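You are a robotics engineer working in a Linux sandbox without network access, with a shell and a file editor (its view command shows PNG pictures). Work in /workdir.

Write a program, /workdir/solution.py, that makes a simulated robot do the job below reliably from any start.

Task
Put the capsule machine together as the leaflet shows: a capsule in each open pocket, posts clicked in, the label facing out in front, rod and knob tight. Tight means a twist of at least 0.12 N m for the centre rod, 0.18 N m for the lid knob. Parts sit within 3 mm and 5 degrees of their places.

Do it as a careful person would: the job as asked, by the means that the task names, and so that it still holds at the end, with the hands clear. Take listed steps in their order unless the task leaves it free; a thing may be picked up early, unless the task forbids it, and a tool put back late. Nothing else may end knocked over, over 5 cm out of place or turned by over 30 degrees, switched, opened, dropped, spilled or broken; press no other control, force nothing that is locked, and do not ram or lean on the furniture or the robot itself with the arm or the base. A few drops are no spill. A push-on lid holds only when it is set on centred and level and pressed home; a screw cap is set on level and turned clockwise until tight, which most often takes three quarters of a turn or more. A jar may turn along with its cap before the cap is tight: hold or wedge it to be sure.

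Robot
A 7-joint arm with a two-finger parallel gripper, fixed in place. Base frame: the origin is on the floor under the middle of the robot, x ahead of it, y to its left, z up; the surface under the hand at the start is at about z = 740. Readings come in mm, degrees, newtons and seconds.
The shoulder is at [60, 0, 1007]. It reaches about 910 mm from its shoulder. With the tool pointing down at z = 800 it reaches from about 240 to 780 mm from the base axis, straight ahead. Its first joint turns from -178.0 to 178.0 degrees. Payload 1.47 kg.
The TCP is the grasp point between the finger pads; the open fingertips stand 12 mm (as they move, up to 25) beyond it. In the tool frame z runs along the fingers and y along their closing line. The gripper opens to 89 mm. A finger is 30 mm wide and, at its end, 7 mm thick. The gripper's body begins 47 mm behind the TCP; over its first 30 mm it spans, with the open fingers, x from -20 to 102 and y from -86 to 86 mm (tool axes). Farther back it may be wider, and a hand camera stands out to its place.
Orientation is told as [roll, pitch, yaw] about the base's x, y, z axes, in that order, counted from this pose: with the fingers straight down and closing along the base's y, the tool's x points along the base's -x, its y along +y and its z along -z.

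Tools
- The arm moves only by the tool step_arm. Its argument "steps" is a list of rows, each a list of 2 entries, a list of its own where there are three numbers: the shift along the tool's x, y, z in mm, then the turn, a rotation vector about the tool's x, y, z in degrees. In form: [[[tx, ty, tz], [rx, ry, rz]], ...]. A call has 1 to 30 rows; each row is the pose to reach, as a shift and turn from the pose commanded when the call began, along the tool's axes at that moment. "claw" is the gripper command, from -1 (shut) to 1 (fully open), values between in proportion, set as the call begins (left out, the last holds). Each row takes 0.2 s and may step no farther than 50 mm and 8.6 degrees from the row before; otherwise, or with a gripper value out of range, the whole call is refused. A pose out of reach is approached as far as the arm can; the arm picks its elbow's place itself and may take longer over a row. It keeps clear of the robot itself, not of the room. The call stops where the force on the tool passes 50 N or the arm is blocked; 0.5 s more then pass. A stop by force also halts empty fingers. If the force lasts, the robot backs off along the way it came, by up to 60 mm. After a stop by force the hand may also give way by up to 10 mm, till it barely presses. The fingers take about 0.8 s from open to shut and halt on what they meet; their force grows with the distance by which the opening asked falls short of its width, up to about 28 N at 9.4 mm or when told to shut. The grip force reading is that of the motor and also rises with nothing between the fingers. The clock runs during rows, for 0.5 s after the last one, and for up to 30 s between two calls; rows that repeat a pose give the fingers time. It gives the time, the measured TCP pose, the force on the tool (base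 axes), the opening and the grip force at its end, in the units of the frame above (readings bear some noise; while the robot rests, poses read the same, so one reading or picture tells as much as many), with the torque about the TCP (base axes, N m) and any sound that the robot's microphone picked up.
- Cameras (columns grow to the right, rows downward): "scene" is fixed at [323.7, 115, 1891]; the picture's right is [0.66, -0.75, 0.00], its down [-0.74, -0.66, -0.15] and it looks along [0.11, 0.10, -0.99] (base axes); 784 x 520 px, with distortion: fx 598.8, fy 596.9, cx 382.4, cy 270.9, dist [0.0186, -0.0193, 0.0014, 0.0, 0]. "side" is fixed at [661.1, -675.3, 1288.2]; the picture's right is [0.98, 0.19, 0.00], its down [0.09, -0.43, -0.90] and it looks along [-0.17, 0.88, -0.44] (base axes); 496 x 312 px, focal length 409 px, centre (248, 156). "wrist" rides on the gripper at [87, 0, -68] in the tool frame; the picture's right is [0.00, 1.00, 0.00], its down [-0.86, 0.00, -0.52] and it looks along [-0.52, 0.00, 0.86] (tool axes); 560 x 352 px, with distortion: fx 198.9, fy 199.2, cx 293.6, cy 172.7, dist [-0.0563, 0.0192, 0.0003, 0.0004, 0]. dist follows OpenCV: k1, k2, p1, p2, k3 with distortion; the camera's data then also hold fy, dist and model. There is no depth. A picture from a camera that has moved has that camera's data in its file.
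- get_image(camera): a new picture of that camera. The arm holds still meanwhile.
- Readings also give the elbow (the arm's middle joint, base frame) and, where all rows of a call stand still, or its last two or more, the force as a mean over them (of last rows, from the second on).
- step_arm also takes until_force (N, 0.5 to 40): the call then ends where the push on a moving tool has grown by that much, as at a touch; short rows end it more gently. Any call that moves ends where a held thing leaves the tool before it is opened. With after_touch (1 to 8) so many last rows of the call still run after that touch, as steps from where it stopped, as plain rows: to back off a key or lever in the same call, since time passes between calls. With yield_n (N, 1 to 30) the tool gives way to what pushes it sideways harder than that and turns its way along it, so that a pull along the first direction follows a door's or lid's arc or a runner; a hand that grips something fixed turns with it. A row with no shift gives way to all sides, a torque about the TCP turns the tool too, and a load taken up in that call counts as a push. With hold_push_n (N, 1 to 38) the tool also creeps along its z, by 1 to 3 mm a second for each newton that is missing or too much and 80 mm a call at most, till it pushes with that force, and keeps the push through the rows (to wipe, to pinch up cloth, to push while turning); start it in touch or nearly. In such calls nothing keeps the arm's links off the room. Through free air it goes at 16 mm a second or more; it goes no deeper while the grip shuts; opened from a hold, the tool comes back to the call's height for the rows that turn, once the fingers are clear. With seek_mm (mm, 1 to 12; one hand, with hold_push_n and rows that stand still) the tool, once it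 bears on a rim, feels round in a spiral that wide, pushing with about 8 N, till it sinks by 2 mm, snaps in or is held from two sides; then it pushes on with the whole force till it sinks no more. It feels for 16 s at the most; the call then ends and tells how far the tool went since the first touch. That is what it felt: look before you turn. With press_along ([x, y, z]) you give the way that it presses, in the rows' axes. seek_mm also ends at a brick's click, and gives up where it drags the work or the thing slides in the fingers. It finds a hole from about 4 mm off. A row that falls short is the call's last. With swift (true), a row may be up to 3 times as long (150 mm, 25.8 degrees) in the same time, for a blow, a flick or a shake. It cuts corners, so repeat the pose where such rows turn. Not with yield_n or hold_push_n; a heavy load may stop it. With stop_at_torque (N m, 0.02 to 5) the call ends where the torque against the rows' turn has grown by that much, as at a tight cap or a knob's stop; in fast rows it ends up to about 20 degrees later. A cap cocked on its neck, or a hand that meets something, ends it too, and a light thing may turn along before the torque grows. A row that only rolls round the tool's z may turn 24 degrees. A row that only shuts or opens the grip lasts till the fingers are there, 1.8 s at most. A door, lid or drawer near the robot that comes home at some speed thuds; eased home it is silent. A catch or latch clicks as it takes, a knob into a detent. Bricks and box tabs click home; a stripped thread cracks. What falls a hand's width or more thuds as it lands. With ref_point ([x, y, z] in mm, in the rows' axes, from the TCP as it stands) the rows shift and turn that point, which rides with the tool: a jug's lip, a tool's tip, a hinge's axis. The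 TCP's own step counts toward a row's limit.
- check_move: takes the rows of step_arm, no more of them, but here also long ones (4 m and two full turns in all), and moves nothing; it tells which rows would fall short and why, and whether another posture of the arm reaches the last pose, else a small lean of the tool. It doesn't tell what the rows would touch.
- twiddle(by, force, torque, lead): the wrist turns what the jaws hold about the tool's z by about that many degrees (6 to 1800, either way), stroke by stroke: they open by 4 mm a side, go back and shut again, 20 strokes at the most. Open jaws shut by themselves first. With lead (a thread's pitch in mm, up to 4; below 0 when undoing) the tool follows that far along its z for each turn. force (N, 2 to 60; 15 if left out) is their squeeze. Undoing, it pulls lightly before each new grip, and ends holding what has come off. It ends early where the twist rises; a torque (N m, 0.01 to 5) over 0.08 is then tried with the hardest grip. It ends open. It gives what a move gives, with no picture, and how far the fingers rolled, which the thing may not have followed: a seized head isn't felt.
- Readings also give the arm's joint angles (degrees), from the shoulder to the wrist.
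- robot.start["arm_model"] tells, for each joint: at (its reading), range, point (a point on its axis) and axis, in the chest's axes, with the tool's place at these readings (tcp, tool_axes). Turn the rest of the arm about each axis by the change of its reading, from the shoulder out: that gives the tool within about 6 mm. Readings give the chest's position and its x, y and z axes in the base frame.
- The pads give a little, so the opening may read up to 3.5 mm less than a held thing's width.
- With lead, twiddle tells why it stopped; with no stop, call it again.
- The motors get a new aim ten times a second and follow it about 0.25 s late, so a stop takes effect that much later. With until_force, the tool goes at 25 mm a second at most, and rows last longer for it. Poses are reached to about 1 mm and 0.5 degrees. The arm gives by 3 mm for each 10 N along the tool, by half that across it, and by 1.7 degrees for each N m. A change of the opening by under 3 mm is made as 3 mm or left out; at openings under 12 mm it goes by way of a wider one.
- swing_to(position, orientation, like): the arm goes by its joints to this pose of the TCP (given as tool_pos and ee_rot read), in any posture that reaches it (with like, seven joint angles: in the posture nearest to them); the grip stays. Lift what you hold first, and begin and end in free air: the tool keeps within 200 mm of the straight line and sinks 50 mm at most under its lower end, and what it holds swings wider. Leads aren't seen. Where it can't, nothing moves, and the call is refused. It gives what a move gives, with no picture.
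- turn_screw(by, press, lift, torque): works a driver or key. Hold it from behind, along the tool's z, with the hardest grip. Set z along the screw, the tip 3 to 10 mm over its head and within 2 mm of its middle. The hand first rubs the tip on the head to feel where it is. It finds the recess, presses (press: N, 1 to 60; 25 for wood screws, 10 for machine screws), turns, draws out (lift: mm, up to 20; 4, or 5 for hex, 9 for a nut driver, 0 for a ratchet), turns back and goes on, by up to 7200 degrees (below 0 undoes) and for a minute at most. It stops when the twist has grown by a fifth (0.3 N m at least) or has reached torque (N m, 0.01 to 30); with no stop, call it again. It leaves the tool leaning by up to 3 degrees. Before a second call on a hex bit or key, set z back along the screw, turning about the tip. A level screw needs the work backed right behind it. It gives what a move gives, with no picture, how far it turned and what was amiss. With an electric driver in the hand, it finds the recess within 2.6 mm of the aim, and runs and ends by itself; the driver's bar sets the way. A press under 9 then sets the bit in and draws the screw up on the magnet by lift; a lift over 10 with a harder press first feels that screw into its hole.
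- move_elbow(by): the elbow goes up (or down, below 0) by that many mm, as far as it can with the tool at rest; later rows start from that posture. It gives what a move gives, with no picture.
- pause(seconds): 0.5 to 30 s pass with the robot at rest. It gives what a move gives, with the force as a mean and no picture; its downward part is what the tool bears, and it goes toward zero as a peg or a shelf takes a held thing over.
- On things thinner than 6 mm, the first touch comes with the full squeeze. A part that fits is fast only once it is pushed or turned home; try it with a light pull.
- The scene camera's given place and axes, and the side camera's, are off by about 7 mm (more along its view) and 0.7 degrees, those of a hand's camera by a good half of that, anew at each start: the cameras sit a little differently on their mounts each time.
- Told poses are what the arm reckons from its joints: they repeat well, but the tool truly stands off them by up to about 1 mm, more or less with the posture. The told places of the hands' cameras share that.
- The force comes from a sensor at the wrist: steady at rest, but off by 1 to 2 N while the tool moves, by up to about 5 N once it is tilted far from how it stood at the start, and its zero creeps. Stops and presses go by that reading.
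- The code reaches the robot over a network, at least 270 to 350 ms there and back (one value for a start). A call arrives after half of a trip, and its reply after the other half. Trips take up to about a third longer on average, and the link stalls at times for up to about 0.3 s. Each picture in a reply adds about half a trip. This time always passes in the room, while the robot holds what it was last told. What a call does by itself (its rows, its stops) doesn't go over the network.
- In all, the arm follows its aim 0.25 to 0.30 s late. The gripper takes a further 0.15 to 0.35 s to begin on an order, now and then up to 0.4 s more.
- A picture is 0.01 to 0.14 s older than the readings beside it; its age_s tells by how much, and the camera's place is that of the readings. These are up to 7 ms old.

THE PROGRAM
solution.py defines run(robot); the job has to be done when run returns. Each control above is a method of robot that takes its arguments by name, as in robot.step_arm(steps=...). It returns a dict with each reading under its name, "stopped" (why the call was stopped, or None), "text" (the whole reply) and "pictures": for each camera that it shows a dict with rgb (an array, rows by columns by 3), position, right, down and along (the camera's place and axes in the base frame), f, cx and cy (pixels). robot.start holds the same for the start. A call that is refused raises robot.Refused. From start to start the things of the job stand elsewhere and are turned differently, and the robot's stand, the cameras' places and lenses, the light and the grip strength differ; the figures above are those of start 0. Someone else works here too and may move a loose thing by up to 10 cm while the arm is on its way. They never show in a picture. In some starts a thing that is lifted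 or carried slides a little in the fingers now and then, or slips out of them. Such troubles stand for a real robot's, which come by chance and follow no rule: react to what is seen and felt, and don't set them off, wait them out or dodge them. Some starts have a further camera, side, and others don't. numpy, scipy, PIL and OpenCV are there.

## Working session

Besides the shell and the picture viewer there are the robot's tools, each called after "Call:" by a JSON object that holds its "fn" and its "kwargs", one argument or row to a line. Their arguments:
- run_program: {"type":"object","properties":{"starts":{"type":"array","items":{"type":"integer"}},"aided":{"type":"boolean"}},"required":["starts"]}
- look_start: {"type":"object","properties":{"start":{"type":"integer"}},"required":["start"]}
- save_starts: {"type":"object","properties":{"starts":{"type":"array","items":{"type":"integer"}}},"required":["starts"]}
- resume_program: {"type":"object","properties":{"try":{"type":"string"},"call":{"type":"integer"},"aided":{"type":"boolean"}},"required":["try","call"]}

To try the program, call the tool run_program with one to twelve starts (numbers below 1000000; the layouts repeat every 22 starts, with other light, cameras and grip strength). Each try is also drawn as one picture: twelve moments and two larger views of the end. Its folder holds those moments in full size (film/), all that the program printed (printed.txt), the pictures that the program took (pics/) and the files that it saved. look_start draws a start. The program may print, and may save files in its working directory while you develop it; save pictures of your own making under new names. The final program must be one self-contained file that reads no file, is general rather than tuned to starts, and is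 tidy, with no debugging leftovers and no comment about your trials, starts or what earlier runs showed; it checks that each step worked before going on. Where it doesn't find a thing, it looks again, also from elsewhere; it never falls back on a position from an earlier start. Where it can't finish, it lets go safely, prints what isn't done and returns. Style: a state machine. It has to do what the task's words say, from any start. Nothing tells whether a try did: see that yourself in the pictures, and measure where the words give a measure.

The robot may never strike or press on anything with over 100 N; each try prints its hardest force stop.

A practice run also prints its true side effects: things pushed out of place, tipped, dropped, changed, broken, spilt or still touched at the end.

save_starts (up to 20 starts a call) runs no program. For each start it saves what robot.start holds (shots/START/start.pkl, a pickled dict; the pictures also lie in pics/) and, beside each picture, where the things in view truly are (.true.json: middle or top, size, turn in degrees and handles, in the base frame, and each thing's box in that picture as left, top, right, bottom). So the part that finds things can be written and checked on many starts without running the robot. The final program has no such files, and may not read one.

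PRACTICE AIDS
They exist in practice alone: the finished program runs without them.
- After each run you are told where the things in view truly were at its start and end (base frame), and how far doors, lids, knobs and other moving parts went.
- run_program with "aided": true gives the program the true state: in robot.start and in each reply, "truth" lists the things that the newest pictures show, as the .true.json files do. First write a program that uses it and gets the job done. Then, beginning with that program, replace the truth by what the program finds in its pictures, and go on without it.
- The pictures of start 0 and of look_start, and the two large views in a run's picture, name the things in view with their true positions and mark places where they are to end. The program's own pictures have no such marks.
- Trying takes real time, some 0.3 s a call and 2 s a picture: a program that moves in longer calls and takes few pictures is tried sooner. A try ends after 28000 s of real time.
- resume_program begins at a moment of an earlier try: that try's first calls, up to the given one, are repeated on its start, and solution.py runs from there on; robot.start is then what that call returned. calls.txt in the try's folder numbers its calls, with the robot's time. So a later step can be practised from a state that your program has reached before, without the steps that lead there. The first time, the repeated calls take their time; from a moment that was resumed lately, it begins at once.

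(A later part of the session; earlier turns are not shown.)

```bash
cd /workdir; cat dev/src/7_job.py
```

```text
# ---------------------------------------------------------------- the parts and where they are

DECK_TOP = 99.0
THREAD_PITCH = 1.0
GLIMPSED = 0.33    # the least quality of a fit that is worth a closer look
SEEN = 0.45        # that counts where a thing is expected
SURE = 0.6         # and where it is not


class Part:
    def __init__(self, name, shape, place=None, slot=None, base=None, symmetry=None):
        self.name, self.shape = name, shape
        self.place = place    # where it belongs, in the body's frame
        self.seat = place     # where it was seen to sit, in the body's frame
        self.slot = slot      # where it waits, in the rack's frame
        self.base = base      # the part with some play that it goes onto
        self.symmetry = shape.symmetry if symmetry is None else symmetry
        self.pose = None      # in the base frame, while it is not in the machine
        self.seated = False
        self.done = False


def leaflet_order():
    deck = Part("deck plate", DECK, frame(z=DECK_TOP - 5))
    wheel = Part("capsule wheel", WHEEL, frame(z=DECK_TOP), base=deck)
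    rod = Part("centre rod", ROD, frame(z=71), ROD_SLOT, base=deck)
    return [
        Part("coin drawer", DRAWER, frame(-32, -12, 10)),
        Part("coin mechanism", MECHANISM, frame(-30, -72.6, 42)),
        deck,
        wheel,
        Part("brush plate", BRUSH, frame(38, 0, DECK_TOP), base=deck),
        *[Part(f"capsule {i}", CAPSULE, frame(*POCKETS[i], DECK_TOP), base=wheel) for i in (1, 2, 3)],
        rod,
        *[Part(f"post {i + 1}", POST, frame(*SOCKETS[i], 88), POST_SLOTS[i]) for i in range(4)],
        Part("front pane", PANE, frame(0, -71, 100), PANE_SLOTS[0], symmetry=1),
        *[Part(f"plain pane {i}", PANE, frame(yaw=90 * i) @ frame(0, -71, 100), PANE_SLOTS[i])
          for i in (1, 2, 3)],
        Part("lid", LID, frame(z=193), symmetry=2),
        Part("lid knob", KNOB, frame(z=218.6), base=rod),
    ]


def slot_rises(shape):
    return range(0, 33 if shape is ROD else 1, 4)


def stands_on_table(pose):
    return tilt_of(pose) < 4 and abs(pose[2, 3] - TABLE) < 2.5


class Scene:
    """What is known about the things on the table."""

    def __init__(self):
        self.table = None
        self.body, self.leaflet = Part("machine body", BODY), Part("leaflet", LEAFLET)
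        self.rack = Part("rack", RACK)
        self.parts = leaflet_order()
        self.everything = [self.body, self.leaflet, self.rack, Part("brush stand", STAND), *self.parts]
        self.fixtures = [(PEDESTAL, frame(z=TABLE))]

    def things(self, *left_out):
        return self.fixtures + [(p.shape, self.body.pose @ p.seat if p.seated else p.pose)
                                for p in self.everything if p.pose is not None and p not in left_out]

    def place_of(self, part):
        play = part.base.seat @ inverse(part.base.place) if part.base else np.eye(4)
        return self.body.pose @ play @ part.place

    def slots_for(self, part):
        return [self.rack.pose @ p.slot for p in self.parts if p.shape is part.shape and p.slot is not None]

    def in_rack(self, part, pose):
        """Whether a part stands in a slot; the rod may stand high in its deep one."""
        return tilt_of(pose) < 10 and any(gap(pose, shifted(slot, rise * UP))[0] < 6
                                          for slot in self.slots_for(part) for rise in slot_rises(part.shape))

    def free_slots(self, part):
        taken = [rider.pose for rider in self.riders(self.rack) if rider is not part]
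        return [slot for slot in self.slots_for(part) if all(gap(slot, pose)[0] > 6 for pose in taken)]

    def riders(self, thing):
        if thing is self.rack:
            return [p for p in self.parts if not p.seated and p.pose is not None and self.in_rack(p, p.pose)]
        return [p for p in self.parts if p.seated and thing is self.body]

    def put(self, thing, pose):
        """Notes a thing's new pose; what stands in the rack goes along with it."""
        if thing is self.rack and thing.pose is not None:
            pose = min(look_alikes(pose, 2), key=lambda alike: gap(alike, thing.pose)[1])
            for rider in self.riders(thing):
                rider.pose = pose @ inverse(thing.pose) @ rider.pose
        thing.pose = pose

    def take_stock(self, pictures, shapes=tuple(PATCHES), left_out=None):
        """Finds whatever stands on the table and does not show clearly where it is believed to be."""
        for shape, thing in itertools.product(shapes, self.everything):
            if thing.shape is not shape or thing.seated or thing in (self.body, left_out):
                continue
            others, quality = self.things(thing, left_out, *self.riders(thing)), 0.0
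            if thing.pose is not None:
                views = by_view(pictures, thing.pose[:3, 3])
                pose, quality = locate(views, shape, [thing.pose], 6, others=others) if views else (thing.pose, 1.0)
                if quality > SEEN:
                    self.put(thing, pose)
            found = sightings(pictures, shape, self.table, others) if quality < 0.8 else []
            if found and found[0][1] > quality + 0.15: log(f"stock {thing.name} {quality:.2f} {show(found[0][0])} q {[round(q, 2) for _, q in found[:3]]}")  #D
            if found and found[0][1] > max(SEEN, quality + 0.15):
                self.put(thing, found[0][0])

    def find_machine(self, pictures):
        """Whether the machine, as far as it is built, shows at or near its pose."""
        riders = self.riders(self.body)
        machine = merged([(BODY, np.zeros(3)), *((p.shape, p.seat[:3, 3]) for p in riders if p.shape is not PANE)])
        before, others = self.body.pose, self.things(self.body, *riders)
        views = by_view(pictures, before[:3, 3])
        fits = [locate(views, machine, [before], 6, others=others) if views else (before, 1.0)]
        for seed in (seed for view in views for seed in view.blobs("red", TABLE + 80, 3000, 90000)):
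            if max(quality for _, quality in fits) < SEEN and np.linalg.norm(seed - before[:3, 3]) < 250:
                fits.append(locate(views, machine, all_turns(machine, seed), 30, keep=6))
        pose, quality = max(fits, key=lambda fit: fit[1])
        log(f"machine q {quality:.2f} {show(inverse(before) @ pose)}")  #D
        if quality > GLIMPSED and gap(pose, before)[0] > 2:
            self.body.pose = pose
        return quality > GLIMPSED

    def is_covered(self):
        return any(part.seated for part in self.parts if part.shape is LID)

    def fill_rack(self, pictures):
        """Tells from the label, if that shows, which way the rack stands and where its contents are."""
        options = list(itertools.product(look_alikes(self.rack.pose, 2), PANE_SLOTS, look_alikes(np.eye(4), 2)))
        shares = [label_share(pictures, rack @ slot @ turn) for rack, slot, turn in options]
        log(f"label {np.argmax(shares)} {np.sort(np.round(shares, 2))[-2:]}")  #D
        if max(shares) < 0.15:
            return False
        self.rack.pose, slot, turn = options[np.argmax(shares)]
        slots = [slot @ turn, *(other for other in PANE_SLOTS if other is not slot)]
        for pane, slot in zip((p for p in self.parts if p.shape is PANE), slots):
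            pane.slot = slot
        for part in self.parts:
            if part.slot is not None:
                part.pose = self.rack.pose @ part.slot
        return True

    def track(self, thing, pictures, part):
        """Follows small shifts of the body or the rack; tells whether it is still there, as far as that shows."""
        if self.is_covered() or (part.shape is LID and len(pictures) == 1):
            return True
        pose, quality = refine(pictures, BODY if thing is self.body else SLOTTED_RACK, thing.pose,
                               (2, 2, 0, 0, 0, 1), self.things(thing), reaches=(5, 3, 2, 1.5, 1.2))
        log(f"body q {quality:.2f} {thing.name} {show(inverse(thing.pose) @ pose)}")  #D
        is_there = quality > (SEEN if thing is self.body else SURE)
        if is_there:
            self.put(thing, pose)
        return is_there or len(by_view(pictures, thing.pose[:3, 3] + thing.shape.height * UP)) == 0

    def measure(self, pictures, part, guess):
        """Fits a loose part near a pose, with as much freedom as its way of resting leaves it."""
        shape, others = part.shape, self.things(part)
        if part.slot is not None and tilt_of(guess) < 9:
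            level = TABLE + part.slot[2, 3] if self.in_rack(part, guess) and shape is not ROD else guess[2, 3]
            foot = frame(*carry(guess, [0, 0, 7])[:2], level + 7, yaw_of(guess))
            if shape is PANE:
                leaning = [foot @ frame(roll=lean) @ frame(z=-7) for lean in np.arange(-8, 8.1, 0.5)]
                starts, spread = search(pictures[0], shape, leaning, 1, 8), (2, 0.7, 0, 1, 0, 1)
            else:
                starts, spread = [foot @ frame(z=-7)], (3, 3, 0, 1, 1, 2)
                starts += [start for picture in pictures for start in search(picture, shape, starts, 9)]
            pose, quality = max((refine(pictures, shape, start, spread, others, foot, (2, 1.5, 1.2, 1.2))
                                 for start in starts), key=lambda fit: fit[1], default=(guess, 0.0))
            if shape is not PANE:
                pose = frame(*carry(pose, [0, 0, shape.height - 13])[:2], level, yaw_of(pose))
        else:
            level = stands_on_table(guess) and shape is not BRUSH
            start = frame(*guess[:2, 3], TABLE, yaw_of(guess)) if level else guess
            middle = frame(*carry(start, shape.middle))
            starts = [middle @ frame(yaw=turn) @ inverse(middle) @ start for turn in (0, -5, 5, -10, 10)]
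            pose, quality = locate(pictures, shape, starts, 8, ON_TABLE if level else ANY_WAY, others)
        if len(pictures) > 1:
            free, support = refine(pictures, shape, pose, (4, 4, 4, 3, 3, 3), others, reaches=(5, 4, 3, 2, 1.5, 1.2))
            support *= colour_worth(pictures, shape, free, others)
            pose, quality = (free, support) if support > max(quality + 0.15, SURE) else (pose, quality)
        if tilt_of(pose) > TIPPED:
            flat, support = locate(pictures, shape, [flattened(shape, pose, others)], 5, ON_TABLE, others)
            if support > quality - 0.08 and np.linalg.norm(carry(flat - pose, shape.middle)) < 8:
                pose, quality = flat, support
        if shape is KNOB and tilt_of(guess) > TIPPED:
            pose, quality = max((fit_knob(pictures, flattened(shape, start, others), others) for start in starts),
                                key=lambda fit: fit[1])
        if not part.symmetry:
            pose = pose @ frame(yaw=yaw_of(inverse(pose) @ guess))
        return pose, quality

    def sits_in_place(self, pictures, part):
        """Whether the pictures show a part at its place; if so, notes just how it sits."""
        place, proud = self.place_of(part), HANDLING[part.shape].proud
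        spread, others = (2, 2, 0, 0, 0, 3 * bool(part.symmetry)), self.things(part)
        starts = [shifted(place, rise * UP) for rise in np.linspace(proud, 0, int(proud / 2) + 1)]
        starts += search(pictures[0], part.shape, starts, 3)
        pose, quality = max((refine(pictures, part.shape, start, spread, others) for start in starts),
                            key=lambda fit: fit[1] - 0.03 * np.linalg.norm((fit[0] - place)[:2, 3]))
        log(f"placed q {quality:.2f} {show(inverse(place) @ pose)}", pictures, [(part.shape, pose)])  #D
        pose[2, 3] = place[2, 3]
        distance, angle = gap(pose, place)
        quality *= colour_worth(pictures, part.shape, pose, others) > 0.5
        part.seated = quality > (SURE if part.shape in (PANE, ROD) else SEEN) and distance < 3 + bool(proud) and angle < 6
        if part.seated:
            part.seat, part.pose = inverse(self.body.pose) @ pose, pose
        return part.seated

    def likeliest(self, pictures, part, guesses, decoys):
        """The best fit near any of guesses. Edges of other things don't count, nor do poses within them."""
        shape, others = part.shape, self.things(part)
        rests = {picture: unexplained(picture, others, self.table) for picture in pictures}
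        hollows = [(shape, pose) for pose in (self.place_of(part), *self.free_slots(part))]
        best = None, 0.0
        for guess in guesses:
            views = by_view(pictures, carry(guess, shape.middle))[:3]
            if not views:
                continue
            pose, quality = self.measure(views, part, guess)
            if shape is KNOB:
                quality = fit_knob(views, pose, others)[1]
            else:
                quality = own_support([rests[view] for view in views], shape, pose, quality, others)
            skin = carry(pose, shape.skin)
            gaps = np.minimum(distance_to(skin, others, 30), skin[:, 2] - TABLE)
            gaps[(gaps < 0) & (distance_to(skin, hollows) < 5)] = 0
            quality *= np.interp(gaps.min(), [-6, -2, 8, 20], [0.3, 1, 1, 0.3])
            quality *= 0.7 ** sum(np.linalg.norm(carry(pose, shape.middle) - decoy) < 10 for decoy in decoys)
            best = max(best, (pose, quality), key=lambda fit: fit[1])
        return best

    def seek(self, close, wide, part, near, decoys, random):
        """The likeliest pose of a part that may be anywhere, but most likely near a point, and its quality."""
        pictures = close + wide
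        for rider in self.riders(self.rack):
            views = by_view(pictures, carry(rider.pose, rider.shape.middle))[:3]
            pose, quality = self.measure(views, rider, rider.pose) if views and rider is not part else (None, 0.0)
            if quality > SEEN and self.in_rack(rider, pose):
                rider.pose = pose
        shape, others = part.shape, self.things(part)
        guesses = [shifted(self.place_of(part), HANDLING[shape].proud * UP),
                   *(shifted(slot, rise * UP) for slot in self.free_slots(part) for rise in slot_rises(shape))]
        if shape is PANE:
            guesses += [slot @ frame(z=10, roll=lean) for slot in self.free_slots(part) for lean in (-22, 22)]
        if part.pose is not None:
            guesses.append(part.pose)
        if part.slot is None:
            guesses += [pose for pose, _ in sightings(pictures, shape, self.table, others)[:3]]
        pose, quality = self.likeliest(pictures, part, guesses, decoys)
        trail = f"{quality:.2f}"  #D
        grid = table_grid(self.table, 10, 15)
        nearby = [(close, grid[np.linalg.norm((grid - near)[:, :2], axis=1) < 150])] if close else []
        for views, seeds in (*nearby, (wide, grid)):
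            if quality < 0.75 and len(seeds):
                hunted = self.likeliest(pictures, part, hunt(views, shape, seeds, self.table, others, random), decoys)
                trail += f" {hunted[1]:.2f}"  #D
                pose, quality = hunted if hunted[1] > quality + 0.05 else (pose, quality)
< truncated lines 262-680 >
...TCH, torque=handling.torque)
            log(f"twiddle {arm.pose[2, 3]:.1f} {extra(arm.reply)}")  #D
            if arm.stopped:
                break
        verdict = arm.stopped
        arm.set_jaws(self.grip.loose)
        self.withdraw(self.grip.depth + 20)
        self.scene.track(self.scene.body, [arm.picture()], part)
        rise = self.feel_top()
        self.withdraw(20)
        if rise > 2.2:
            self.take_in_place(grips(part.shape)[:1], rise)
            self.misfit = bool(verdict) or rise > handling.proud - 1
            if verdict:
                arm.call("twiddle", by=-900, lead=-THREAD_PITCH)
            raise Setback("it does not screw down")
        return self.tighten

    def tighten(self):
        """Gives the last twist in small steps, and measures it at rest. The rod's thin shaft would
        slip in the fingers, so it is taken by its collar."""
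        arm, shape = self.arm, self.part.shape
        asked = HANDLING[shape].torque
        collar = [Grip(ROD, frame(z=72, pitch=tilt), 22, -np.sign(tilt) * 9, 6) for tilt in (-40, -50, 55)]
        self.grip, pose = self.station(collar if shape is ROD else grips(shape)[:9], 0)
        self.reach_round(pose, self.grip)
        axis = frame(*carry(arm.pose, self.grip.pinch[:3, 3]))
        zero, torques = arm.torque_about(axis), [0.0]
        self.shut_on(self.grip)
        while len(torques) < 30 and min(torques[-2:]) < asked + 0.06 and torques[-1] < asked + 0.12:
            arm.follow([axis @ frame(yaw=-turn) @ inverse(axis) @ arm.aim for turn in (0.5, 1, 1)])
            torques.append(arm.torque_about(axis) - zero)
        arm.set_jaws(self.grip.loose)
        torque = max(torques) - max(arm.torque_about(axis) - zero, 0)
        log(f"torques {np.round(torques, 2).tolist()} zero {zero:.2f} {arm.torque_about(axis):.2f} -> {torque:.2f}")  #D
        self.withdraw(self.grip.depth + 20)
        if torque < asked + 0.03:
            raise Setback("it is not tight yet")
        print(f"{self.part.name}: tight at {torque:.2f} N m")
        return self.next_part

    def recover(self):
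        """With the part in hand, tries once more and then puts it back; else draws back and looks anew."""
        arm = self.arm
        if arm.gripped:
            self.mishaps += 1
            if self.mishaps > 1 or self.setbacks > PATIENCE:
                self.aside = self.resting_place()
            if self.mishaps < 5 and self.setbacks < PATIENCE + 3:
                return self.settle if self.part.slot is not None and self.mishaps % 2 else self.bring
            arm.move(shifted(arm.aim, (TABLE - arm.aim[2, 3]) * UP), 4, until_force=4)
        if self.held is not None:
            self.let_go()
        if arm.opening < WIDE_OPEN - 5:
            arm.set_jaws(max(arm.opening + 7, 14))
            self.withdraw(45)
        if self.setbacks > PATIENCE:
            return self.finish
        return self.survey if self.part is None else self.find

    def finish(self):
        self.arm.rise_to(TABLE + 380)

    # ---- what the states share

    def sweep(self):
        """Pictures of the whole table from high up, from a little elsewhere after each setback."""
        arm = self.arm
        overview = Picture(self.robot.start["pictures"]["scene"], Camera())
        green = overview.on_level(np.argwhere(overview.colours["green"])[::20, ::-1], TABLE)
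        ahead = np.percentile(arm.kinematics.azimuth(green), [3, 97]).mean() + (0, 8, -8)[self.setbacks % 3]
        side = np.copysign(36, arm.kinematics.azimuth(arm.pose[:3, 3]) - ahead)
        pictures = []
        for azimuth in (ahead + side, ahead, ahead - side):
            eye = arm.kinematics.shoulder + 475 * heading(azimuth)
            pose = frame(*eye[:2], TABLE + 440, azimuth + 180, 33) @ POINT_DOWN @ frame(*-arm.camera.mount[:3, 3])
            room = room_for(hand(WIDE_OPEN).skin, [pose], self.scene.things())[0]
            arm.travel(shifted(pose, max(TRAVEL_ROOM + 5 - room, 0) * UP), self.scene.things())
            pictures.append(arm.picture())
        return pictures

    def look_around(self, point, distance, turns):
        facing, pictures = self.arm.kinematics.azimuth(point) + 180, []
        for turn in turns:
            pictures.append(self.arm.look_at(point, distance, facing + turn, self.scene.things(),
                                             pitches=(15, 0, 30, 50, 70), unlike=pictures))
        return pictures

    def look_closely(self):
        spot = grounded([self.last_seen], self.scene.things(self.part))[0] + 20 * UP
        distance = 190 if self.part.shape in SQUAT and self.setbacks % 2 == 0 else 250
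        return self.look_around(spot, distance, 25 * (self.setbacks % 3 - 1) + np.array([100, 0, -100]))

    def sits_right(self, pictures):
        """Whether close pictures show the part in its place after all."""
        part, scene = self.part, self.scene
        part.seated = False
        top = carry(scene.place_of(part), part.shape.height * UP)
        views = [p for p in by_view(pictures, top) if np.linalg.norm((p.pose[:3, 3] - top)[:2]) < 170]
        return (len(views) > 1 and scene.track(scene.body, views, part)
                and not self.misfit and scene.sits_in_place(views, part))

    def stopovers(self, is_held=False):
        """Poses at which the part may be put down: in the rack, standing, leaning and lying."""
        part, shape, scene, kinematics = self.part, self.part.shape, self.scene, self.arm.kinematics
        slots = [pose for slot in scene.free_slots(part) for pose in look_alikes(slot, shape.symmetry)]
        points = free_spots(scene.table, kinematics.shoulder, scene.things(part), part.pose[:3, 3])
        standing = [laid_on(shape, point, frame(yaw=yaw)) for point in points for yaw in range(0, 360, 45)]
        leaning = [laid_on(shape, point, frame(yaw=yaw, pitch=SAFE_LEAN[shape]) @ frame(yaw=side))
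                   for point, yaw, side in itertools.product(points, range(0, 360, 45), range(0, 360, 90))
                   if shape in SAFE_LEAN]
        lying = [laid_on(shape, point, frame(yaw=kinematics.azimuth(point) + yaw, pitch=90) @ frame(yaw=side))
                 for yaw, point, side in itertools.product((45, -45, 0, 90, -90), points, range(0, 360, 90))
                 if side * (shape.symmetry or 4) < 360 and shape not in (DECK, WHEEL, PANE, LID)]
        return slots, standing * (is_held or part.slot is None), leaning, lying

    def plan(self, options):
        """Chooses a grip that leads to the part's place or, failing that, to a spot for a better grip."""
        part, kinematics, handling = self.part, self.arm.kinematics, HANDLING[self.part.shape]
        place, others = self.scene.place_of(part), self.scene.things(part)
        others = [(shape, frame(*pose[:3, 3], yaw_of(pose)) if shape is PANE and tilt_of(pose) < 10 else pose)
                  for shape, pose in others]    # panes that lean in their slots give way
        slots, standing, leaning, lying = self.stopovers()

        def choice(some, source, targets, rise=handling.draw + 5):
            return targets and choose_grip(kinematics, part.shape, some, look_alikes(source, part.symmetry),
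                                           targets, rise, others)

        def upright_choice(some, source):
            return (choice(some, source, look_alikes(place, part.symmetry), handling.catches[0] + HOVER)
                    or choice(some, source, slots) or choice(some, source, standing) or choice(some, source, leaning))

        chosen = upright_choice(options, part.pose)
        if not chosen:
            options = [grip for grip in options if choice([grip], part.pose, look_alikes(part.pose, part.symmetry))]
            legs = (choice(options, part.pose, [pose]) for pose in lying
                    if gap(pose, part.pose)[0] > 40 or pose[:3, 2] @ part.pose[:3, 2] < 0.9)
            chosen = next((leg for leg in legs if leg and upright_choice(grips(part.shape), leg[2])), None)
        if chosen:
            self.grip, part.pose, target = chosen
            self.turn, self.aside = inverse(place) @ target, target if gap(place, target)[0] > 1 else None
            log(f"plan grip {show(self.grip.tool @ POINT_DOWN)} pinch {self.grip.pinch[[0, 2], 3].round()} {'' if self.aside is None else show(target)}")  #D
        return bool(chosen)

    def resting_place(self):
        """Where to put down a part that does not go in; after a failure there, anywhere in the open."""
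        part, scene, kinematics = self.part, self.scene, self.arm.kinematics
        others, rise = scene.things(part), HANDLING[part.shape].draw + 5
        for poses in itertools.islice(filter(None, self.stopovers()), self.mishaps // 4, None):
            pose = best_station(kinematics, poses, self.grip, self.grip.loose, rise, others)[1]
            if pose is not None:
                return pose
        return laid_on(part.shape, free_spots(scene.table, kinematics.shoulder, others, part.pose[:3, 3])[0], self.source)

    def raising(self, pose):
        """The best way to tip up the pane from a pose; a plain one that lies flat has two edges to choose from."""
        others = self.scene.things(self.part)
        if abs(pose[2, 1]) <= 0.7:
            return Righting(pose, grips(PANE)[0], others)
        alikes = [flip for flip in flips(PANE, pose) if flip[2, 1] * pose[2, 1] > 0][:self.part.symmetry]
        return max((Raising(self.arm.kinematics, self.scene.table, alike, grip, others)
                    for alike in alikes for grip in grips(PANE)[:2]), key=lambda option: option.play)

    def drag(self, options, top, opening, push):
        """Bears on a point of the part and takes it through the first of some runs of moves that is in reach."""
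        part, arm, scene = self.part, self.arm, self.scene
        ways = (pressing_way(arm.kinematics, moves, top, opening, scene.things(part)) for moves in options)
        tools = next(filter(len, ways), None)
        if tools is None:
            return False
        log(f"slide {len(tools)} of {len(options[0])} opening {opening} to {show(tools[-1] @ inverse(tools[0]) @ part.pose)}")  #D
        arm.set_jaws(opening)
        arm.travel(shifted(tools[0], 30 * UP), scene.things())
        arm.move(shifted(tools[0], -8 * UP), 2, until_force=3)
        tools = [*[tools[0]] * 5, *tools]
        for first in range(0, len(tools), 15):
            rows = [shifted(tool, (arm.aim - tool)[2, 3] * UP) for tool in tools[first:first + 15]]
            arm.follow(rows, hold_push_n=push, press_along=(-arm.aim[2, :3]).tolist())
            log(f"slid {np.round(gap(arm.pose, rows[-1]), 1)} F {arm.reply['ft_force']} M {arm.reply['moment']}")  #D
            if arm.stopped or np.linalg.norm(arm.reply["ft_force"][:2]) > 2 * push + 3:
                break
        part.pose = shifted(arm.pose, (tools[0] - arm.pose)[2, 3] * UP) @ inverse(tools[0]) @ part.pose
        self.last_seen = carry(part.pose, part.shape.middle)
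        self.withdraw(30)
        return True

    def goal(self):
        return self.scene.place_of(self.part) @ self.turn if self.aside is None else self.aside

    def catches(self):
        handling = HANDLING[self.part.shape]
        return handling.catches if self.aside is None else (handling.draw - 12,)

    def reach_round(self, pose, grip):
        """Slides the open fingers onto a part at a pose."""
        arm, tool = self.arm, pose @ grip.tool
        arm.set_jaws(grip.wide)
        arm.travel(tool @ frame(z=-grip.depth - 12), self.scene.things())
        if not arm.move(tool, 4, until_force=6) and gap(arm.pose, tool)[0] > 3:
            raise Setback("the fingers ran into something")

    def shut_on(self, grip):
        self.arm.set_jaws(0)
        if abs(self.arm.opening - grip.width) > 1.5 + 0.05 * grip.width:
            raise Setback(f"the fingers shut to {self.arm.opening} mm instead of {grip.width} mm")

    def close_on(self, pose, grip):
        self.reach_round(pose, grip)
        self.shut_on(grip)

    def station(self, options, rise):
        """The first of some grips that reaches the part in its place, and the part's pose for it."""
        poses = look_alikes(shifted(self.scene.body.pose @ self.part.seat, rise * UP), self.part.symmetry)
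        for grip in options:
            pose = best_station(self.arm.kinematics, poses, grip, grip.wide, 15, self.scene.things(self.part))[1]
            if pose is not None:
                return grip, pose
        raise Setback("it cannot be reached in its place")

    def take_in_place(self, options, rise):
        self.grip, pose = self.station(options, rise)
        self.close_on(pose, self.grip)

    def feel_top(self, again=False):
        """Sets the shut fingertips on the part and tells how far it stands over its place."""
        arm, shape = self.arm, self.part.shape
        if again:
            arm.move(shifted(arm.pose, 4 * UP))
        else:
            self.grip, pose = self.station(fingertips_on(shape), 0)
            arm.set_jaws(0)
            arm.travel(shifted(pose @ self.grip.tool, (HANDLING[shape].proud + 8) * UP), self.scene.things())
        arm.move(shifted(arm.aim, -24 * UP), 1.2, until_force=3.5)
        rise = (arm.pose @ self.grip.pinch - self.scene.place_of(self.part))[2, 3] - shape.height
        log(f"top {rise:.1f} F {arm.reply['ft_force']} lean {tilt_of(arm.pose @ POINT_DOWN):.0f}")  #D
        if rise < -4:
            self.misfit = True
            raise Setback("it is not in its place")
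        return rise

    def sink(self, target, catches, force):
        """Goes down till the push has grown by force, slowly near each rim; tells the height over target."""
        heights = [self.arm.aim[2, 3] - target[2, 3]]
        while heights[-1] > -8:
            near_rim = abs(np.r_[catches, HANDLING[self.part.shape].proud] - heights[-1] + 3).min() < 6
            heights.append(heights[-1] - (1.5 if near_rim else 4))
        if len(heights) > 1:
            self.arm.follow([shifted(target, height * UP) for height in heights[1:]], until_force=force)
        return self.arm.pose[2, 3] - target[2, 3]

    def let_go(self):
        """Notes that the part no longer rides with the hand."""
        self.part.pose = self.arm.pose @ self.held
        self.last_seen = carry(self.part.pose, self.part.shape.middle)
        if not self.arm.gripped:
            self.part.pose = None
        self.arm.gripped, self.held = 0.0, None

    def withdraw(self, distance):
        """Draws the fingers back and opens them wide as soon as there is room."""
        arm = self.arm
        back = arm.aim @ frame(z=-distance)
        higher = [shifted(back, rise * UP) for rise in range(20, 160, 20)]
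        room = room_for(hand(WIDE_OPEN).skin, higher, self.scene.things())
        arm.follow([*between(arm.aim, back, 15, 5), *between(back, higher[np.argmax(room > 5)], 20, 5)])
        arm.set_jaws(WIDE_OPEN)


def run(robot):
    return debug_run(robot)  #D
    Job(robot).run()
```

```bash
cd /workdir; sed -n 262,480p dev/src/7_job.py
```

```text
        log(f"search {trail} {pose is not None and show(pose)}", pictures, [(shape, pose)] * (pose is not None))  #D
        return pose, quality

    def way_round(self, pictures, part):
        """Which way round a found part lies, and the quality of the fit."""
        guesses = flips(part.shape, part.pose)
        if part.shape in SQUAT:
            ground = grounded([carry(part.pose, part.shape.middle)], self.things(part))[0]
            attitudes = [frame(), frame(pitch=180), *(frame(yaw=yaw, pitch=90) for yaw in range(0, 360, 30))]
            guesses += [laid_on(part.shape, ground, attitude) for attitude in attitudes]
        pose, quality = self.likeliest(pictures, part, guesses, [])
        if part.shape is PANE and pose is not None:
            worth = (lambda flip: label_match(pictures, flip)) if part.symmetry == 1 else (lambda flip: flip[2, 2])
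            pose = max(flips(PANE, pose), key=worth)
        if part.shape in MARKS and pose is not None:
            pose = max(flips(part.shape, pose)[::3], key=lambda flip: mark_match(pictures, part.shape, flip))
        log(f"confirm {quality:.2f} {pose is not None and show(pose)}", pictures, [(part.shape, pose)] * (pose is not None))  #D
        return pose, quality

# ---------------------------------------------------------------- the state machine

PATIENCE = 10    # setbacks with one part before the job is given up
HOVER = 16.0    # height over the first rim at which a carried part is measured
PECKS = [np.zeros(3), *(radius * heading(360 * k / count + 180 * (k % 2))
                        for radius, count in ((0.9, 4), (1.5, 8), (2.4, 12)) for k in range(count))]


class Job:
    """Each state is a method that returns the next state; a Setback leads to the state recover."""

    def __init__(self, robot):
        self.robot, self.arm, self.scene = robot, Arm(robot), Scene()
        self.random = np.random.default_rng(0)
        self.part = None         # the part that is being fitted
        self.setbacks = 0        # with this part
        self.mishaps = 0         # setbacks since it was last picked up
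        self.last_seen = None    # a point near which it should be
        self.decoys = []         # points at which something else looked like it
        self.grip = None
        self.held = None         # its pose in the tool's frame
        self.first_held = None   # the same as the fingers shut
        self.is_felt = False     # its height in the fingers has been felt since
        self.source = None       # the pose from which it was taken
        self.turn = None         # which of its place's look-alike turns it goes to
        self.aside = None        # the pose at which it is put down instead, for a new grip
        self.misfit = False      # it has to come out of its place again

    def run(self):
        state = self.survey
        while state is not None:
            self.arm.is_wary = self.setbacks > 0
            try:
                state = state()
            except (Setback, self.robot.Refused) as trouble:
                log("SETBACK")  #D
                print(f"{self.part.name if self.part else 'survey'}: {trouble}")
                self.setbacks += 1
                state = self.recover if self.setbacks <= PATIENCE + 4 else None
        left = [part.name for part in self.scene.parts if not part.done]
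        print("Not done: " + ", ".join(left) if left else "The capsule machine is assembled.")

    # ---- states

    def survey(self):
        """Looks over the table, calibrates the hand camera on the machine body and finds the parts."""
        arm, scene = self.arm, self.scene
        arm.camera.correction = np.eye(4)
        pictures = self.sweep()
        scene.table = table_outline(pictures)
        if scene.table is None:
            raise Setback("the table does not show")
        found = [fit for picture in pictures for fit in sightings([picture], BODY, scene.table, [])]
        body, support = calibrate(pictures, max(found, key=lambda fit: fit[1])[0]) if found else (None, 0.0)
        if support < SEEN:
            raise Setback("the machine body does not show")
        scene.body.pose = body
        scene.leaflet.pose = find_leaflet(pictures, scene.table, arm.kinematics.shoulder)
        scene.take_stock(pictures, [RACK])
        if scene.rack.pose is None:
            raise Setback("the rack does not show")
        if not scene.fill_rack(pictures):
            loaded = [*scene.things(), (Shape([box(143, 80, 0, 170)]), scene.rack.pose)]
            pictures += [arm.look_at(carry(side, [0, 0, 80]), 300, yaw_of(side) + 90, loaded, pitches=(-20, -10, -30))
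                         for side in look_alikes(scene.rack.pose, 2)]
            if not scene.fill_rack(pictures):
                raise Setback("the label does not show")
        pictures += self.look_around(carry(body, [0, 0, 100]), 200, (135, 45, -45, -135))
        body, support = calibrate(pictures, body)
        if support < 0.6:
            raise Setback("the machine body does not show clearly")
        scene.body.pose, scene.table = facing_front(pictures, body), table_outline(pictures[:3])
        log(f"calibrated {support:.2f} {show(arm.camera.correction)} body {show(scene.body.pose)} leaflet {scene.leaflet.pose is not None}")  #D
        scene.take_stock(pictures)
        scene.fixtures += [(SURROUNDINGS, frame(*(a + b) / 2, TABLE, bearing(b - a) - 90))
                           for a, b in table_sides(scene.table)[:2]]
        return self.next_part

    def next_part(self):
        if self.part is not None:
            self.part.done = True
        checkpoint(self)  #D
        self.part = next((part for part in self.scene.parts if not part.done), None)
        if self.part is None:
            return self.finish
        log(f"=== {self.part.name}")  #D
        self.setbacks, self.mishaps, self.decoys, self.misfit, self.arm.sounds = 0, 0, [], False, ""
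        self.last_seen = None if self.part.pose is None else self.part.pose[:3, 3]
        return self.sight_rod if self.part.shape is KNOB else self.approach

    def sight_rod(self):
        """Measures where the tip of the rod is, since the rod may lean a little."""
        scene, rod = self.scene, self.part.base
        place = scene.body.pose @ rod.place
        pictures = self.look_around(carry(place, ROD.height * UP), 160, (110, 0, -110))
        fits = [refine(pictures, ROD_TIP, shifted(place, offset), (2, 2, 2, 0, 0, 0), scene.things(rod))
                for offset in [(0, 0), *oblong(1.5, 1.5)]]
        pose, quality = max(fits, key=lambda fit: fit[1])
        log(f"tip q {quality:.2f} {show(inverse(place) @ pose)}", pictures, [(ROD_TIP, pose)])  #D
        if quality > SEEN:
            rod.seat = inverse(scene.body.pose) @ shifted(place, (pose - place)[:2, 3])
        return self.approach

    def find(self):
        """Looks for the part all over the table and where it was last seen, then closely at what is found."""
        part, scene = self.part, self.scene
        wide = self.sweep()
        if not scene.find_machine(wide):
            raise Setback("the machine does not show")
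        scene.take_stock(wide, left_out=part)
        if self.last_seen is None and part.shape in PATCHES:
            glimpses = sightings(wide, part.shape, scene.table, scene.things(part))
            self.last_seen = glimpses[0][0][:3, 3] if glimpses else None
        close = [] if self.last_seen is None else self.look_closely()
        if self.sits_right(close):
            return self.secure
        part.pose, quality = scene.seek(close, wide, part, self.last_seen, self.decoys, self.random)
        if quality < GLIMPSED:
            part.pose = None
            raise Setback("it does not show anywhere")
        middle = carry(part.pose, part.shape.middle)
        if not close or np.linalg.norm((middle - self.last_seen)[:2]) > 50:
            before, self.last_seen = self.last_seen, middle
            close = self.look_closely()
            self.last_seen = before
            if self.sits_right(close):
                return self.secure
        part.pose, quality = scene.way_round(close, part)
        if quality < max(SURE - 0.03 * len(self.decoys), SEEN):
            part.pose = None
            self.decoys.append(middle)
            raise Setback("what looked like it is something else")
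        self.last_seen = middle
        return self.approach

    def approach(self):
        """Measures the part from close by, and plans how to take it."""
        part, arm, scene = self.part, self.arm, self.scene
        if part.pose is None:
            return self.find
        if not self.plan(grips(part.shape)):
            return self.make_room
        tool = part.pose @ self.grip.tool
        point, yaw = carry(tool, self.grip.pinch[:3, 3]), yaw_of(tool @ frame(yaw=90)) - 90
        yaws = [yaw]
        if part.shape is BRUSH or not stands_on_table(part.pose):
            yaws.insert(0, yaw + np.copysign(75, (arm.kinematics.azimuth(point) - yaw) % 360 - 180))
        pictures = [arm.look_at(point, 170, each, scene.things()) for each in yaws][::-1]
        if scene.in_rack(part, part.pose) and not scene.track(scene.rack, pictures, part) and self.setbacks % 3 < 2:
            raise Setback("the rack is not where it was")
        pose, quality = scene.measure(pictures, part, part.pose)
        log(f"close q {quality:.2f} change {show(inverse(part.pose) @ pose)} at {show(pose)}", pictures, [(part.shape, pose)])  #D
        if quality < SEEN + 0.05 - 0.03 * self.setbacks:
            raise Setback("it is not where it was seen")
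        distance, angle = gap(part.pose, pose)
        part.pose, self.last_seen = pose, carry(pose, part.shape.middle)
        if (distance > 3 or angle > 4 or tilt_of(pose) > TIPPED) and not self.plan(grips(part.shape)):
            return self.make_room
        return self.grasp

    def make_room(self):
        """Chooses what to do about a part that cannot be gripped as it lies."""
        pose, is_pane = self.part.pose, self.part.shape is PANE
        if is_pane and abs(pose[2, 1]) > 0.7:
            return self.slide_pane
        if is_pane and pose[2, 2] > 0.7 and self.mishaps < 2 and self.raising(pose).play > 1:
            return self.raise_pane
        return self.slide

    def slide(self):
        """Draws a part that cannot be gripped into the open by its top."""
        part, scene = self.part, self.scene
        middle, skin = carry(part.pose, part.shape.middle), carry(part.pose, part.shape.skin)
        others = scene.things(part)
        options = [sliding_moves([middle[:2], middle[:2] + 70 * unit((spot - middle)[:2])])
                   for spot in free_spots(scene.table, self.arm.kinematics.shoulder, others, middle, 8)]
        options.sort(key=lambda moves: hindrance(skin, moves, others))
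        top = skin[skin[:, 2] > skin[:, 2].max() - 3].mean(0)
        has_moved = not scene.in_rack(part, part.pose) and self.drag(options, top, 0, 4)
        raise Setback("it was slid into the open" if has_moved else "there is no way to grip it")

    def slide_pane(self):
        """Draws a flat pane along till its top edge overhangs the table. If need be, it is first turned in the open."""
        part, scene, kinematics = self.part, self.scene, self.arm.kinematics
        middle, skin, others = carry(part.pose, PANE.middle), carry(part.pose, PANE.skin), scene.things(part)
        if self.raising(part.pose).play > 3 and self.mishaps < 2 and abs(middle[2] - TABLE) < 8:
            return self.raise_pane
        ends = [end for end in ledges(scene.table, kinematics.shoulder)
                if self.mishaps < 2 or np.linalg.norm(end - middle) > 60]
        least, route, turn = np.inf, None, 0
        for (cost, way), angle in itertools.product(roomy_routes(scene.table, kinematics, others, skin, middle, ends),
                                                    sorted(range(-180, 180, 15), key=abs)):
            cost += 2 * abs(angle) + 150 * bool(angle)
            play = self.raising(frame(*way[-1], angle) @ shifted(part.pose, -middle)).play if cost < least else 0
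            cost += 50 * max(14 - play, 0)
            if play > 6 and cost < least:
                least, route, turn = cost, way, angle
        if route is None:
            raise Setback("there is no room at the table's edge")
        if turn:
```

```bash
cd /workdir; sed -n 481,682p dev/src/7_job.py
```

```text
            spots = free_spots(scene.table, kinematics.shoulder, others, middle)
            route = roomy_routes(scene.table, kinematics, others, skin, middle, spots)[0][1]
        self.mishaps = 0
        if not self.drag([sliding_moves(route, turn)], middle + 2 * UP, WIDE_OPEN, 6):
            return self.slide
        raise Setback("it lies flat and was slid along")

    def raise_pane(self):
        """Tips up a pane that leans, or overhangs the table's edge, and shuts the fingers on it."""
        part, arm, things = self.part, self.arm, self.scene.things()
        raising = self.raising(part.pose)
        part.pose, way = raising.pane, raising.way
        self.mishaps += 1
        if not self.plan([raising.grip]):
            raise Setback("there is no way to raise it")
        part.pose = raising.pane
        arm.set_jaws(raising.opening)
        arm.travel(way[0], things)
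        if not arm.follow([row for a, b in zip(way, way[1:]) for row in between(a, b, 4, 2)], until_force=6):
            raise Setback("the fingers ran into something")
        log(f"raised play {raising.play:.0f} F {arm.reply['ft_force']}", [arm.picture()], [(PANE, part.pose)])  #D
        self.shut_on(self.grip)
        return self.lift

    def grasp(self):
        """Shuts the fingers on the part. On corners of the lid's ten-sided boss, they go on to its flats."""
        part, arm = self.part, self.arm
        self.close_on(part.pose, self.grip)
        if part.shape is LID and arm.opening > self.grip.width + 1 and self.mishaps < 2:
            self.mishaps += 1
            arm.set_jaws(self.grip.loose)
            self.withdraw(self.grip.depth + 20)
            part.pose = part.pose @ frame(yaw=90)
            return self.approach
        return self.lift

    def lift(self):
        part, arm = self.part, self.arm
        self.source, self.mishaps, self.misfit, self.is_felt = part.pose, 0, False, False
        miss = carry(inverse(arm.pose), (part.pose @ self.grip.tool)[:3, 3])
        self.held = self.first_held = frame(miss[0], 0, miss[2]) @ inverse(self.grip.tool)
        arm.gripped = arm.opening
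        log(f"grip w {arm.opening} F {arm.reply['ft_force']} miss {miss.round(1)}")  #D
        in_rack, bearing_before = self.scene.in_rack(part, self.source), arm.reply["ft_force"][2]
        if in_rack and part.shape is PANE:    # it would wedge in its slot if it came up leaning
            waist = self.source @ frame(z=7)
            arm.move(frame(*waist[:3, 3], yaw_of(waist)) @ inverse(waist) @ arm.aim, 3)
        start = arm.aim
        if not arm.move(shifted(start, HANDLING[part.shape].draw * UP), 10):
            raise Setback("it does not come up")
        log(f"lifted F {arm.reply['ft_force']}")  #D
        if in_rack and arm.reply["ft_force"][2] < bearing_before - 3.5:
            arm.move(start, 4, until_force=12)
            self.let_go()
            raise Setback("it sticks in the rack")
        return self.settle if part.shape is PANE and not in_rack else self.bring

    def settle(self):
        """Sets the foot of a long part on the table, to feel how far it has slid in the fingers.
        A pane, which then stands square by itself, is gripped anew."""
        part, arm, others = self.part, self.arm, self.scene.things(self.part)
        poses = np.array(self.stopovers(True)[1])
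        margins = arm.kinematics.solve(frame(z=45) @ poses @ inverse(self.first_held))[1]
        pose = best_station(arm.kinematics, poses[margins > 2], self.grip, self.grip.loose, 45, others)[1]
        self.is_felt = True
        if pose is None:
            return self.bring
        target = pose @ inverse(self.first_held)
        arm.travel(shifted(target, 45 * UP), others, carry(self.held, part.shape.skin))
        for _ in range(2):
            arm.move(shifted(target, -12 * UP), 2, until_force=3.5)
        log(f"settled {(arm.pose - target)[2, 3]:.1f} fit {show(inverse(self.first_held) @ self.held)}")  #D
        if part.shape is PANE:
            arm.gripped, self.first_held, target = 0.0, inverse(self.grip.tool), pose @ self.grip.tool
            arm.set_jaws(self.grip.loose)
            arm.move(shifted(arm.aim, (target - arm.aim)[2, 3] * UP), 4, until_force=6)
            arm.move(target, 4, until_force=6)
            self.shut_on(self.grip)
            arm.gripped = arm.opening
        self.held = self.first_held = self.first_held @ frame(z=(target - arm.pose)[2, 3])
        arm.move(shifted(arm.aim, 25 * UP), 10)
        return self.bring

    def bring(self):
        """Carries the part over its goal, and measures there how it sits in the hand."""
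        part, arm, scene = self.part, self.arm, self.scene
        hover = shifted(self.goal() @ inverse(self.held), (self.catches()[0] + HOVER) * UP)
        arm.travel(hover, scene.things(part), carry(self.held, part.shape.skin))
        picture = arm.picture()
        doubt = 0.7 if self.mishaps or self.is_felt else 2
        self.held = fit_in_hand(picture, part.shape, self.first_held, self.grip.pinch, doubt, not self.is_felt)
        part.pose = picture.tool @ self.held
        if part.slot is not None and not self.is_felt and gap(self.held, self.first_held)[0] > 3:
            return self.settle
        if self.aside is None and not scene.track(scene.body, [picture], part):
            self.mishaps += 1
            raise Setback("the machine is not where it was")
        if self.aside is not None and scene.in_rack(part, self.aside):
            slot = inverse(scene.rack.pose) @ self.aside
            scene.track(scene.rack, [picture], part)
            self.aside = scene.rack.pose @ slot
        return self.insert

    def insert(self):
        """Lowers the part by feel; where it catches on a rim, tries again a little to the side."""
        part, arm, handling = self.part, self.arm, HANDLING[self.part.shape]
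        goal, catches = self.goal(), np.array(self.catches())
        slack = max(catches.min() - 15, handling.proud + 3.3)
        if self.aside is not None:
            slack = max(slack, 6 if self.scene.in_rack(part, goal) else 20)
        stretch = (3, 0.7, 0) if part.shape is PANE else (1, 1, 0)
        height = catches[0] + HOVER - 3
        for peck in PECKS[:13 if self.setbacks == 0 else None]:
            target = shifted(goal @ inverse(self.held), carry(frame(yaw=yaw_of(goal)), peck * stretch))
            start = shifted(target, height * UP)
            lifted = shifted(arm.aim, max(start[2, 3] - arm.aim[2, 3], 0) * UP)
            arm.follow([*between(arm.aim, lifted, 10, 5), *between(lifted, start, 10, 3)])
            height = self.sink(target, catches, 4)
            if height > slack and abs(catches - height).min() > 4:
                height = self.sink(target, catches, 11)
            log(f"sunk {show(inverse(goal) @ arm.pose @ self.held)} F {arm.reply['ft_force']} M {arm.reply['moment']}")  #D
            if height < -5:
                raise Setback("it meets nothing where its seat should be")
            if height < slack:
                break
            height += 3.5
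        else:
            raise Setback("it does not go in")
        in_line = np.linalg.norm((arm.pose - goal)[:2, 3]) < 2 and tilt_of(arm.pose @ POINT_DOWN) < 2
        return self.screw if handling.torque and in_line and self.aside is None else self.release

    def release(self):
        self.let_go()
        self.arm.set_jaws(self.grip.loose)
        self.withdraw(self.grip.depth + 20)
        if self.aside is None:
            return self.check
        raise Setback("it was put down for a new grip")

    def check(self):
        """Looks whether the part sits in its place."""
        part, scene = self.part, self.scene
        stopped_short = (part.pose - scene.place_of(part))[2, 3] > 3.5 and not HANDLING[part.shape].proud
        picture = self.arm.picture()
        scene.track(scene.body, [picture], part)
        if not scene.sits_in_place([picture], part):
            raise Setback("it does not show in its place")
        return self.probe if stopped_short else self.secure

    def secure(self):
        last_steps = {ROD: self.screw, KNOB: self.screw, POST: self.click, PANE: self.probe}
        return last_steps.get(self.part.shape, self.next_part)

    def probe(self):
        """Feels whether the part has gone all the way in."""
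        self.misfit = self.feel_top() > 2.5
        self.withdraw(20)
        if self.misfit:
            raise Setback("it does not go all the way in")
        return self.read_label if self.part.shape is PANE and self.part.symmetry == 1 else self.next_part

    def read_label(self):
        pane, things = self.part.pose, self.scene.things()
        pictures = [self.arm.look_at(carry(pane, LABEL.mean(0)), 200, yaw_of(side) + 90, things)
                    for side in look_alikes(pane, 2)]
        outward, inward = (label_match(pictures, side) for side in look_alikes(pane, 2))
        log(f"reads {outward:.2f} {inward:.2f}", pictures, [(PANE, pane)])  #D
        self.misfit = inward > outward + 0.2
        if self.misfit:
            raise Setback("its label faces in")
        return self.next_part

    def click(self):
        """Presses on the post with the shut fingers, harder step by step, till it is heard to click."""
        arm = self.arm
        before = self.feel_top()
        for _ in range(12):
            if "snap" in arm.sounds or "click" in arm.sounds or arm.reply["ft_force"][2] > 40:
                break
            arm.move(shifted(arm.aim, -3 * UP), 1.5)
        log(f"press F {arm.reply['ft_force']} {arm.pose[2, 3]:.1f} {arm.sounds}")  #D
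        after = self.feel_top(again=True)
        self.withdraw(20)
        if after > 2.5 or not ("snap" in arm.sounds or "click" in arm.sounds or after < max(before - 1, 0.8)):
            self.misfit = after > 4 or self.setbacks % 2 == 1
            raise Setback("it does not click in")
        return self.next_part

    def screw(self):
        """Turns the rod or the knob by its top, stroke by stroke, till it is hard to turn."""
        part, arm, handling = self.part, self.arm, HANDLING[self.part.shape]
        if arm.gripped:
            self.let_go()
            part.seated = True
        else:
            rise = self.feel_top()
            self.withdraw(20)
            self.take_in_place(grips(part.shape)[:1], rise)
        for _ in range(int(handling.proud / THREAD_PITCH / 2.5) + 3):
            arm.call("twiddle", by=900, lead=THREAD_PITCH, torque=handling.torque)
            log(f"twiddle {arm.pose[2, 3]:.1f} {extra(arm.reply)}")  #D
            if arm.stopped:
```

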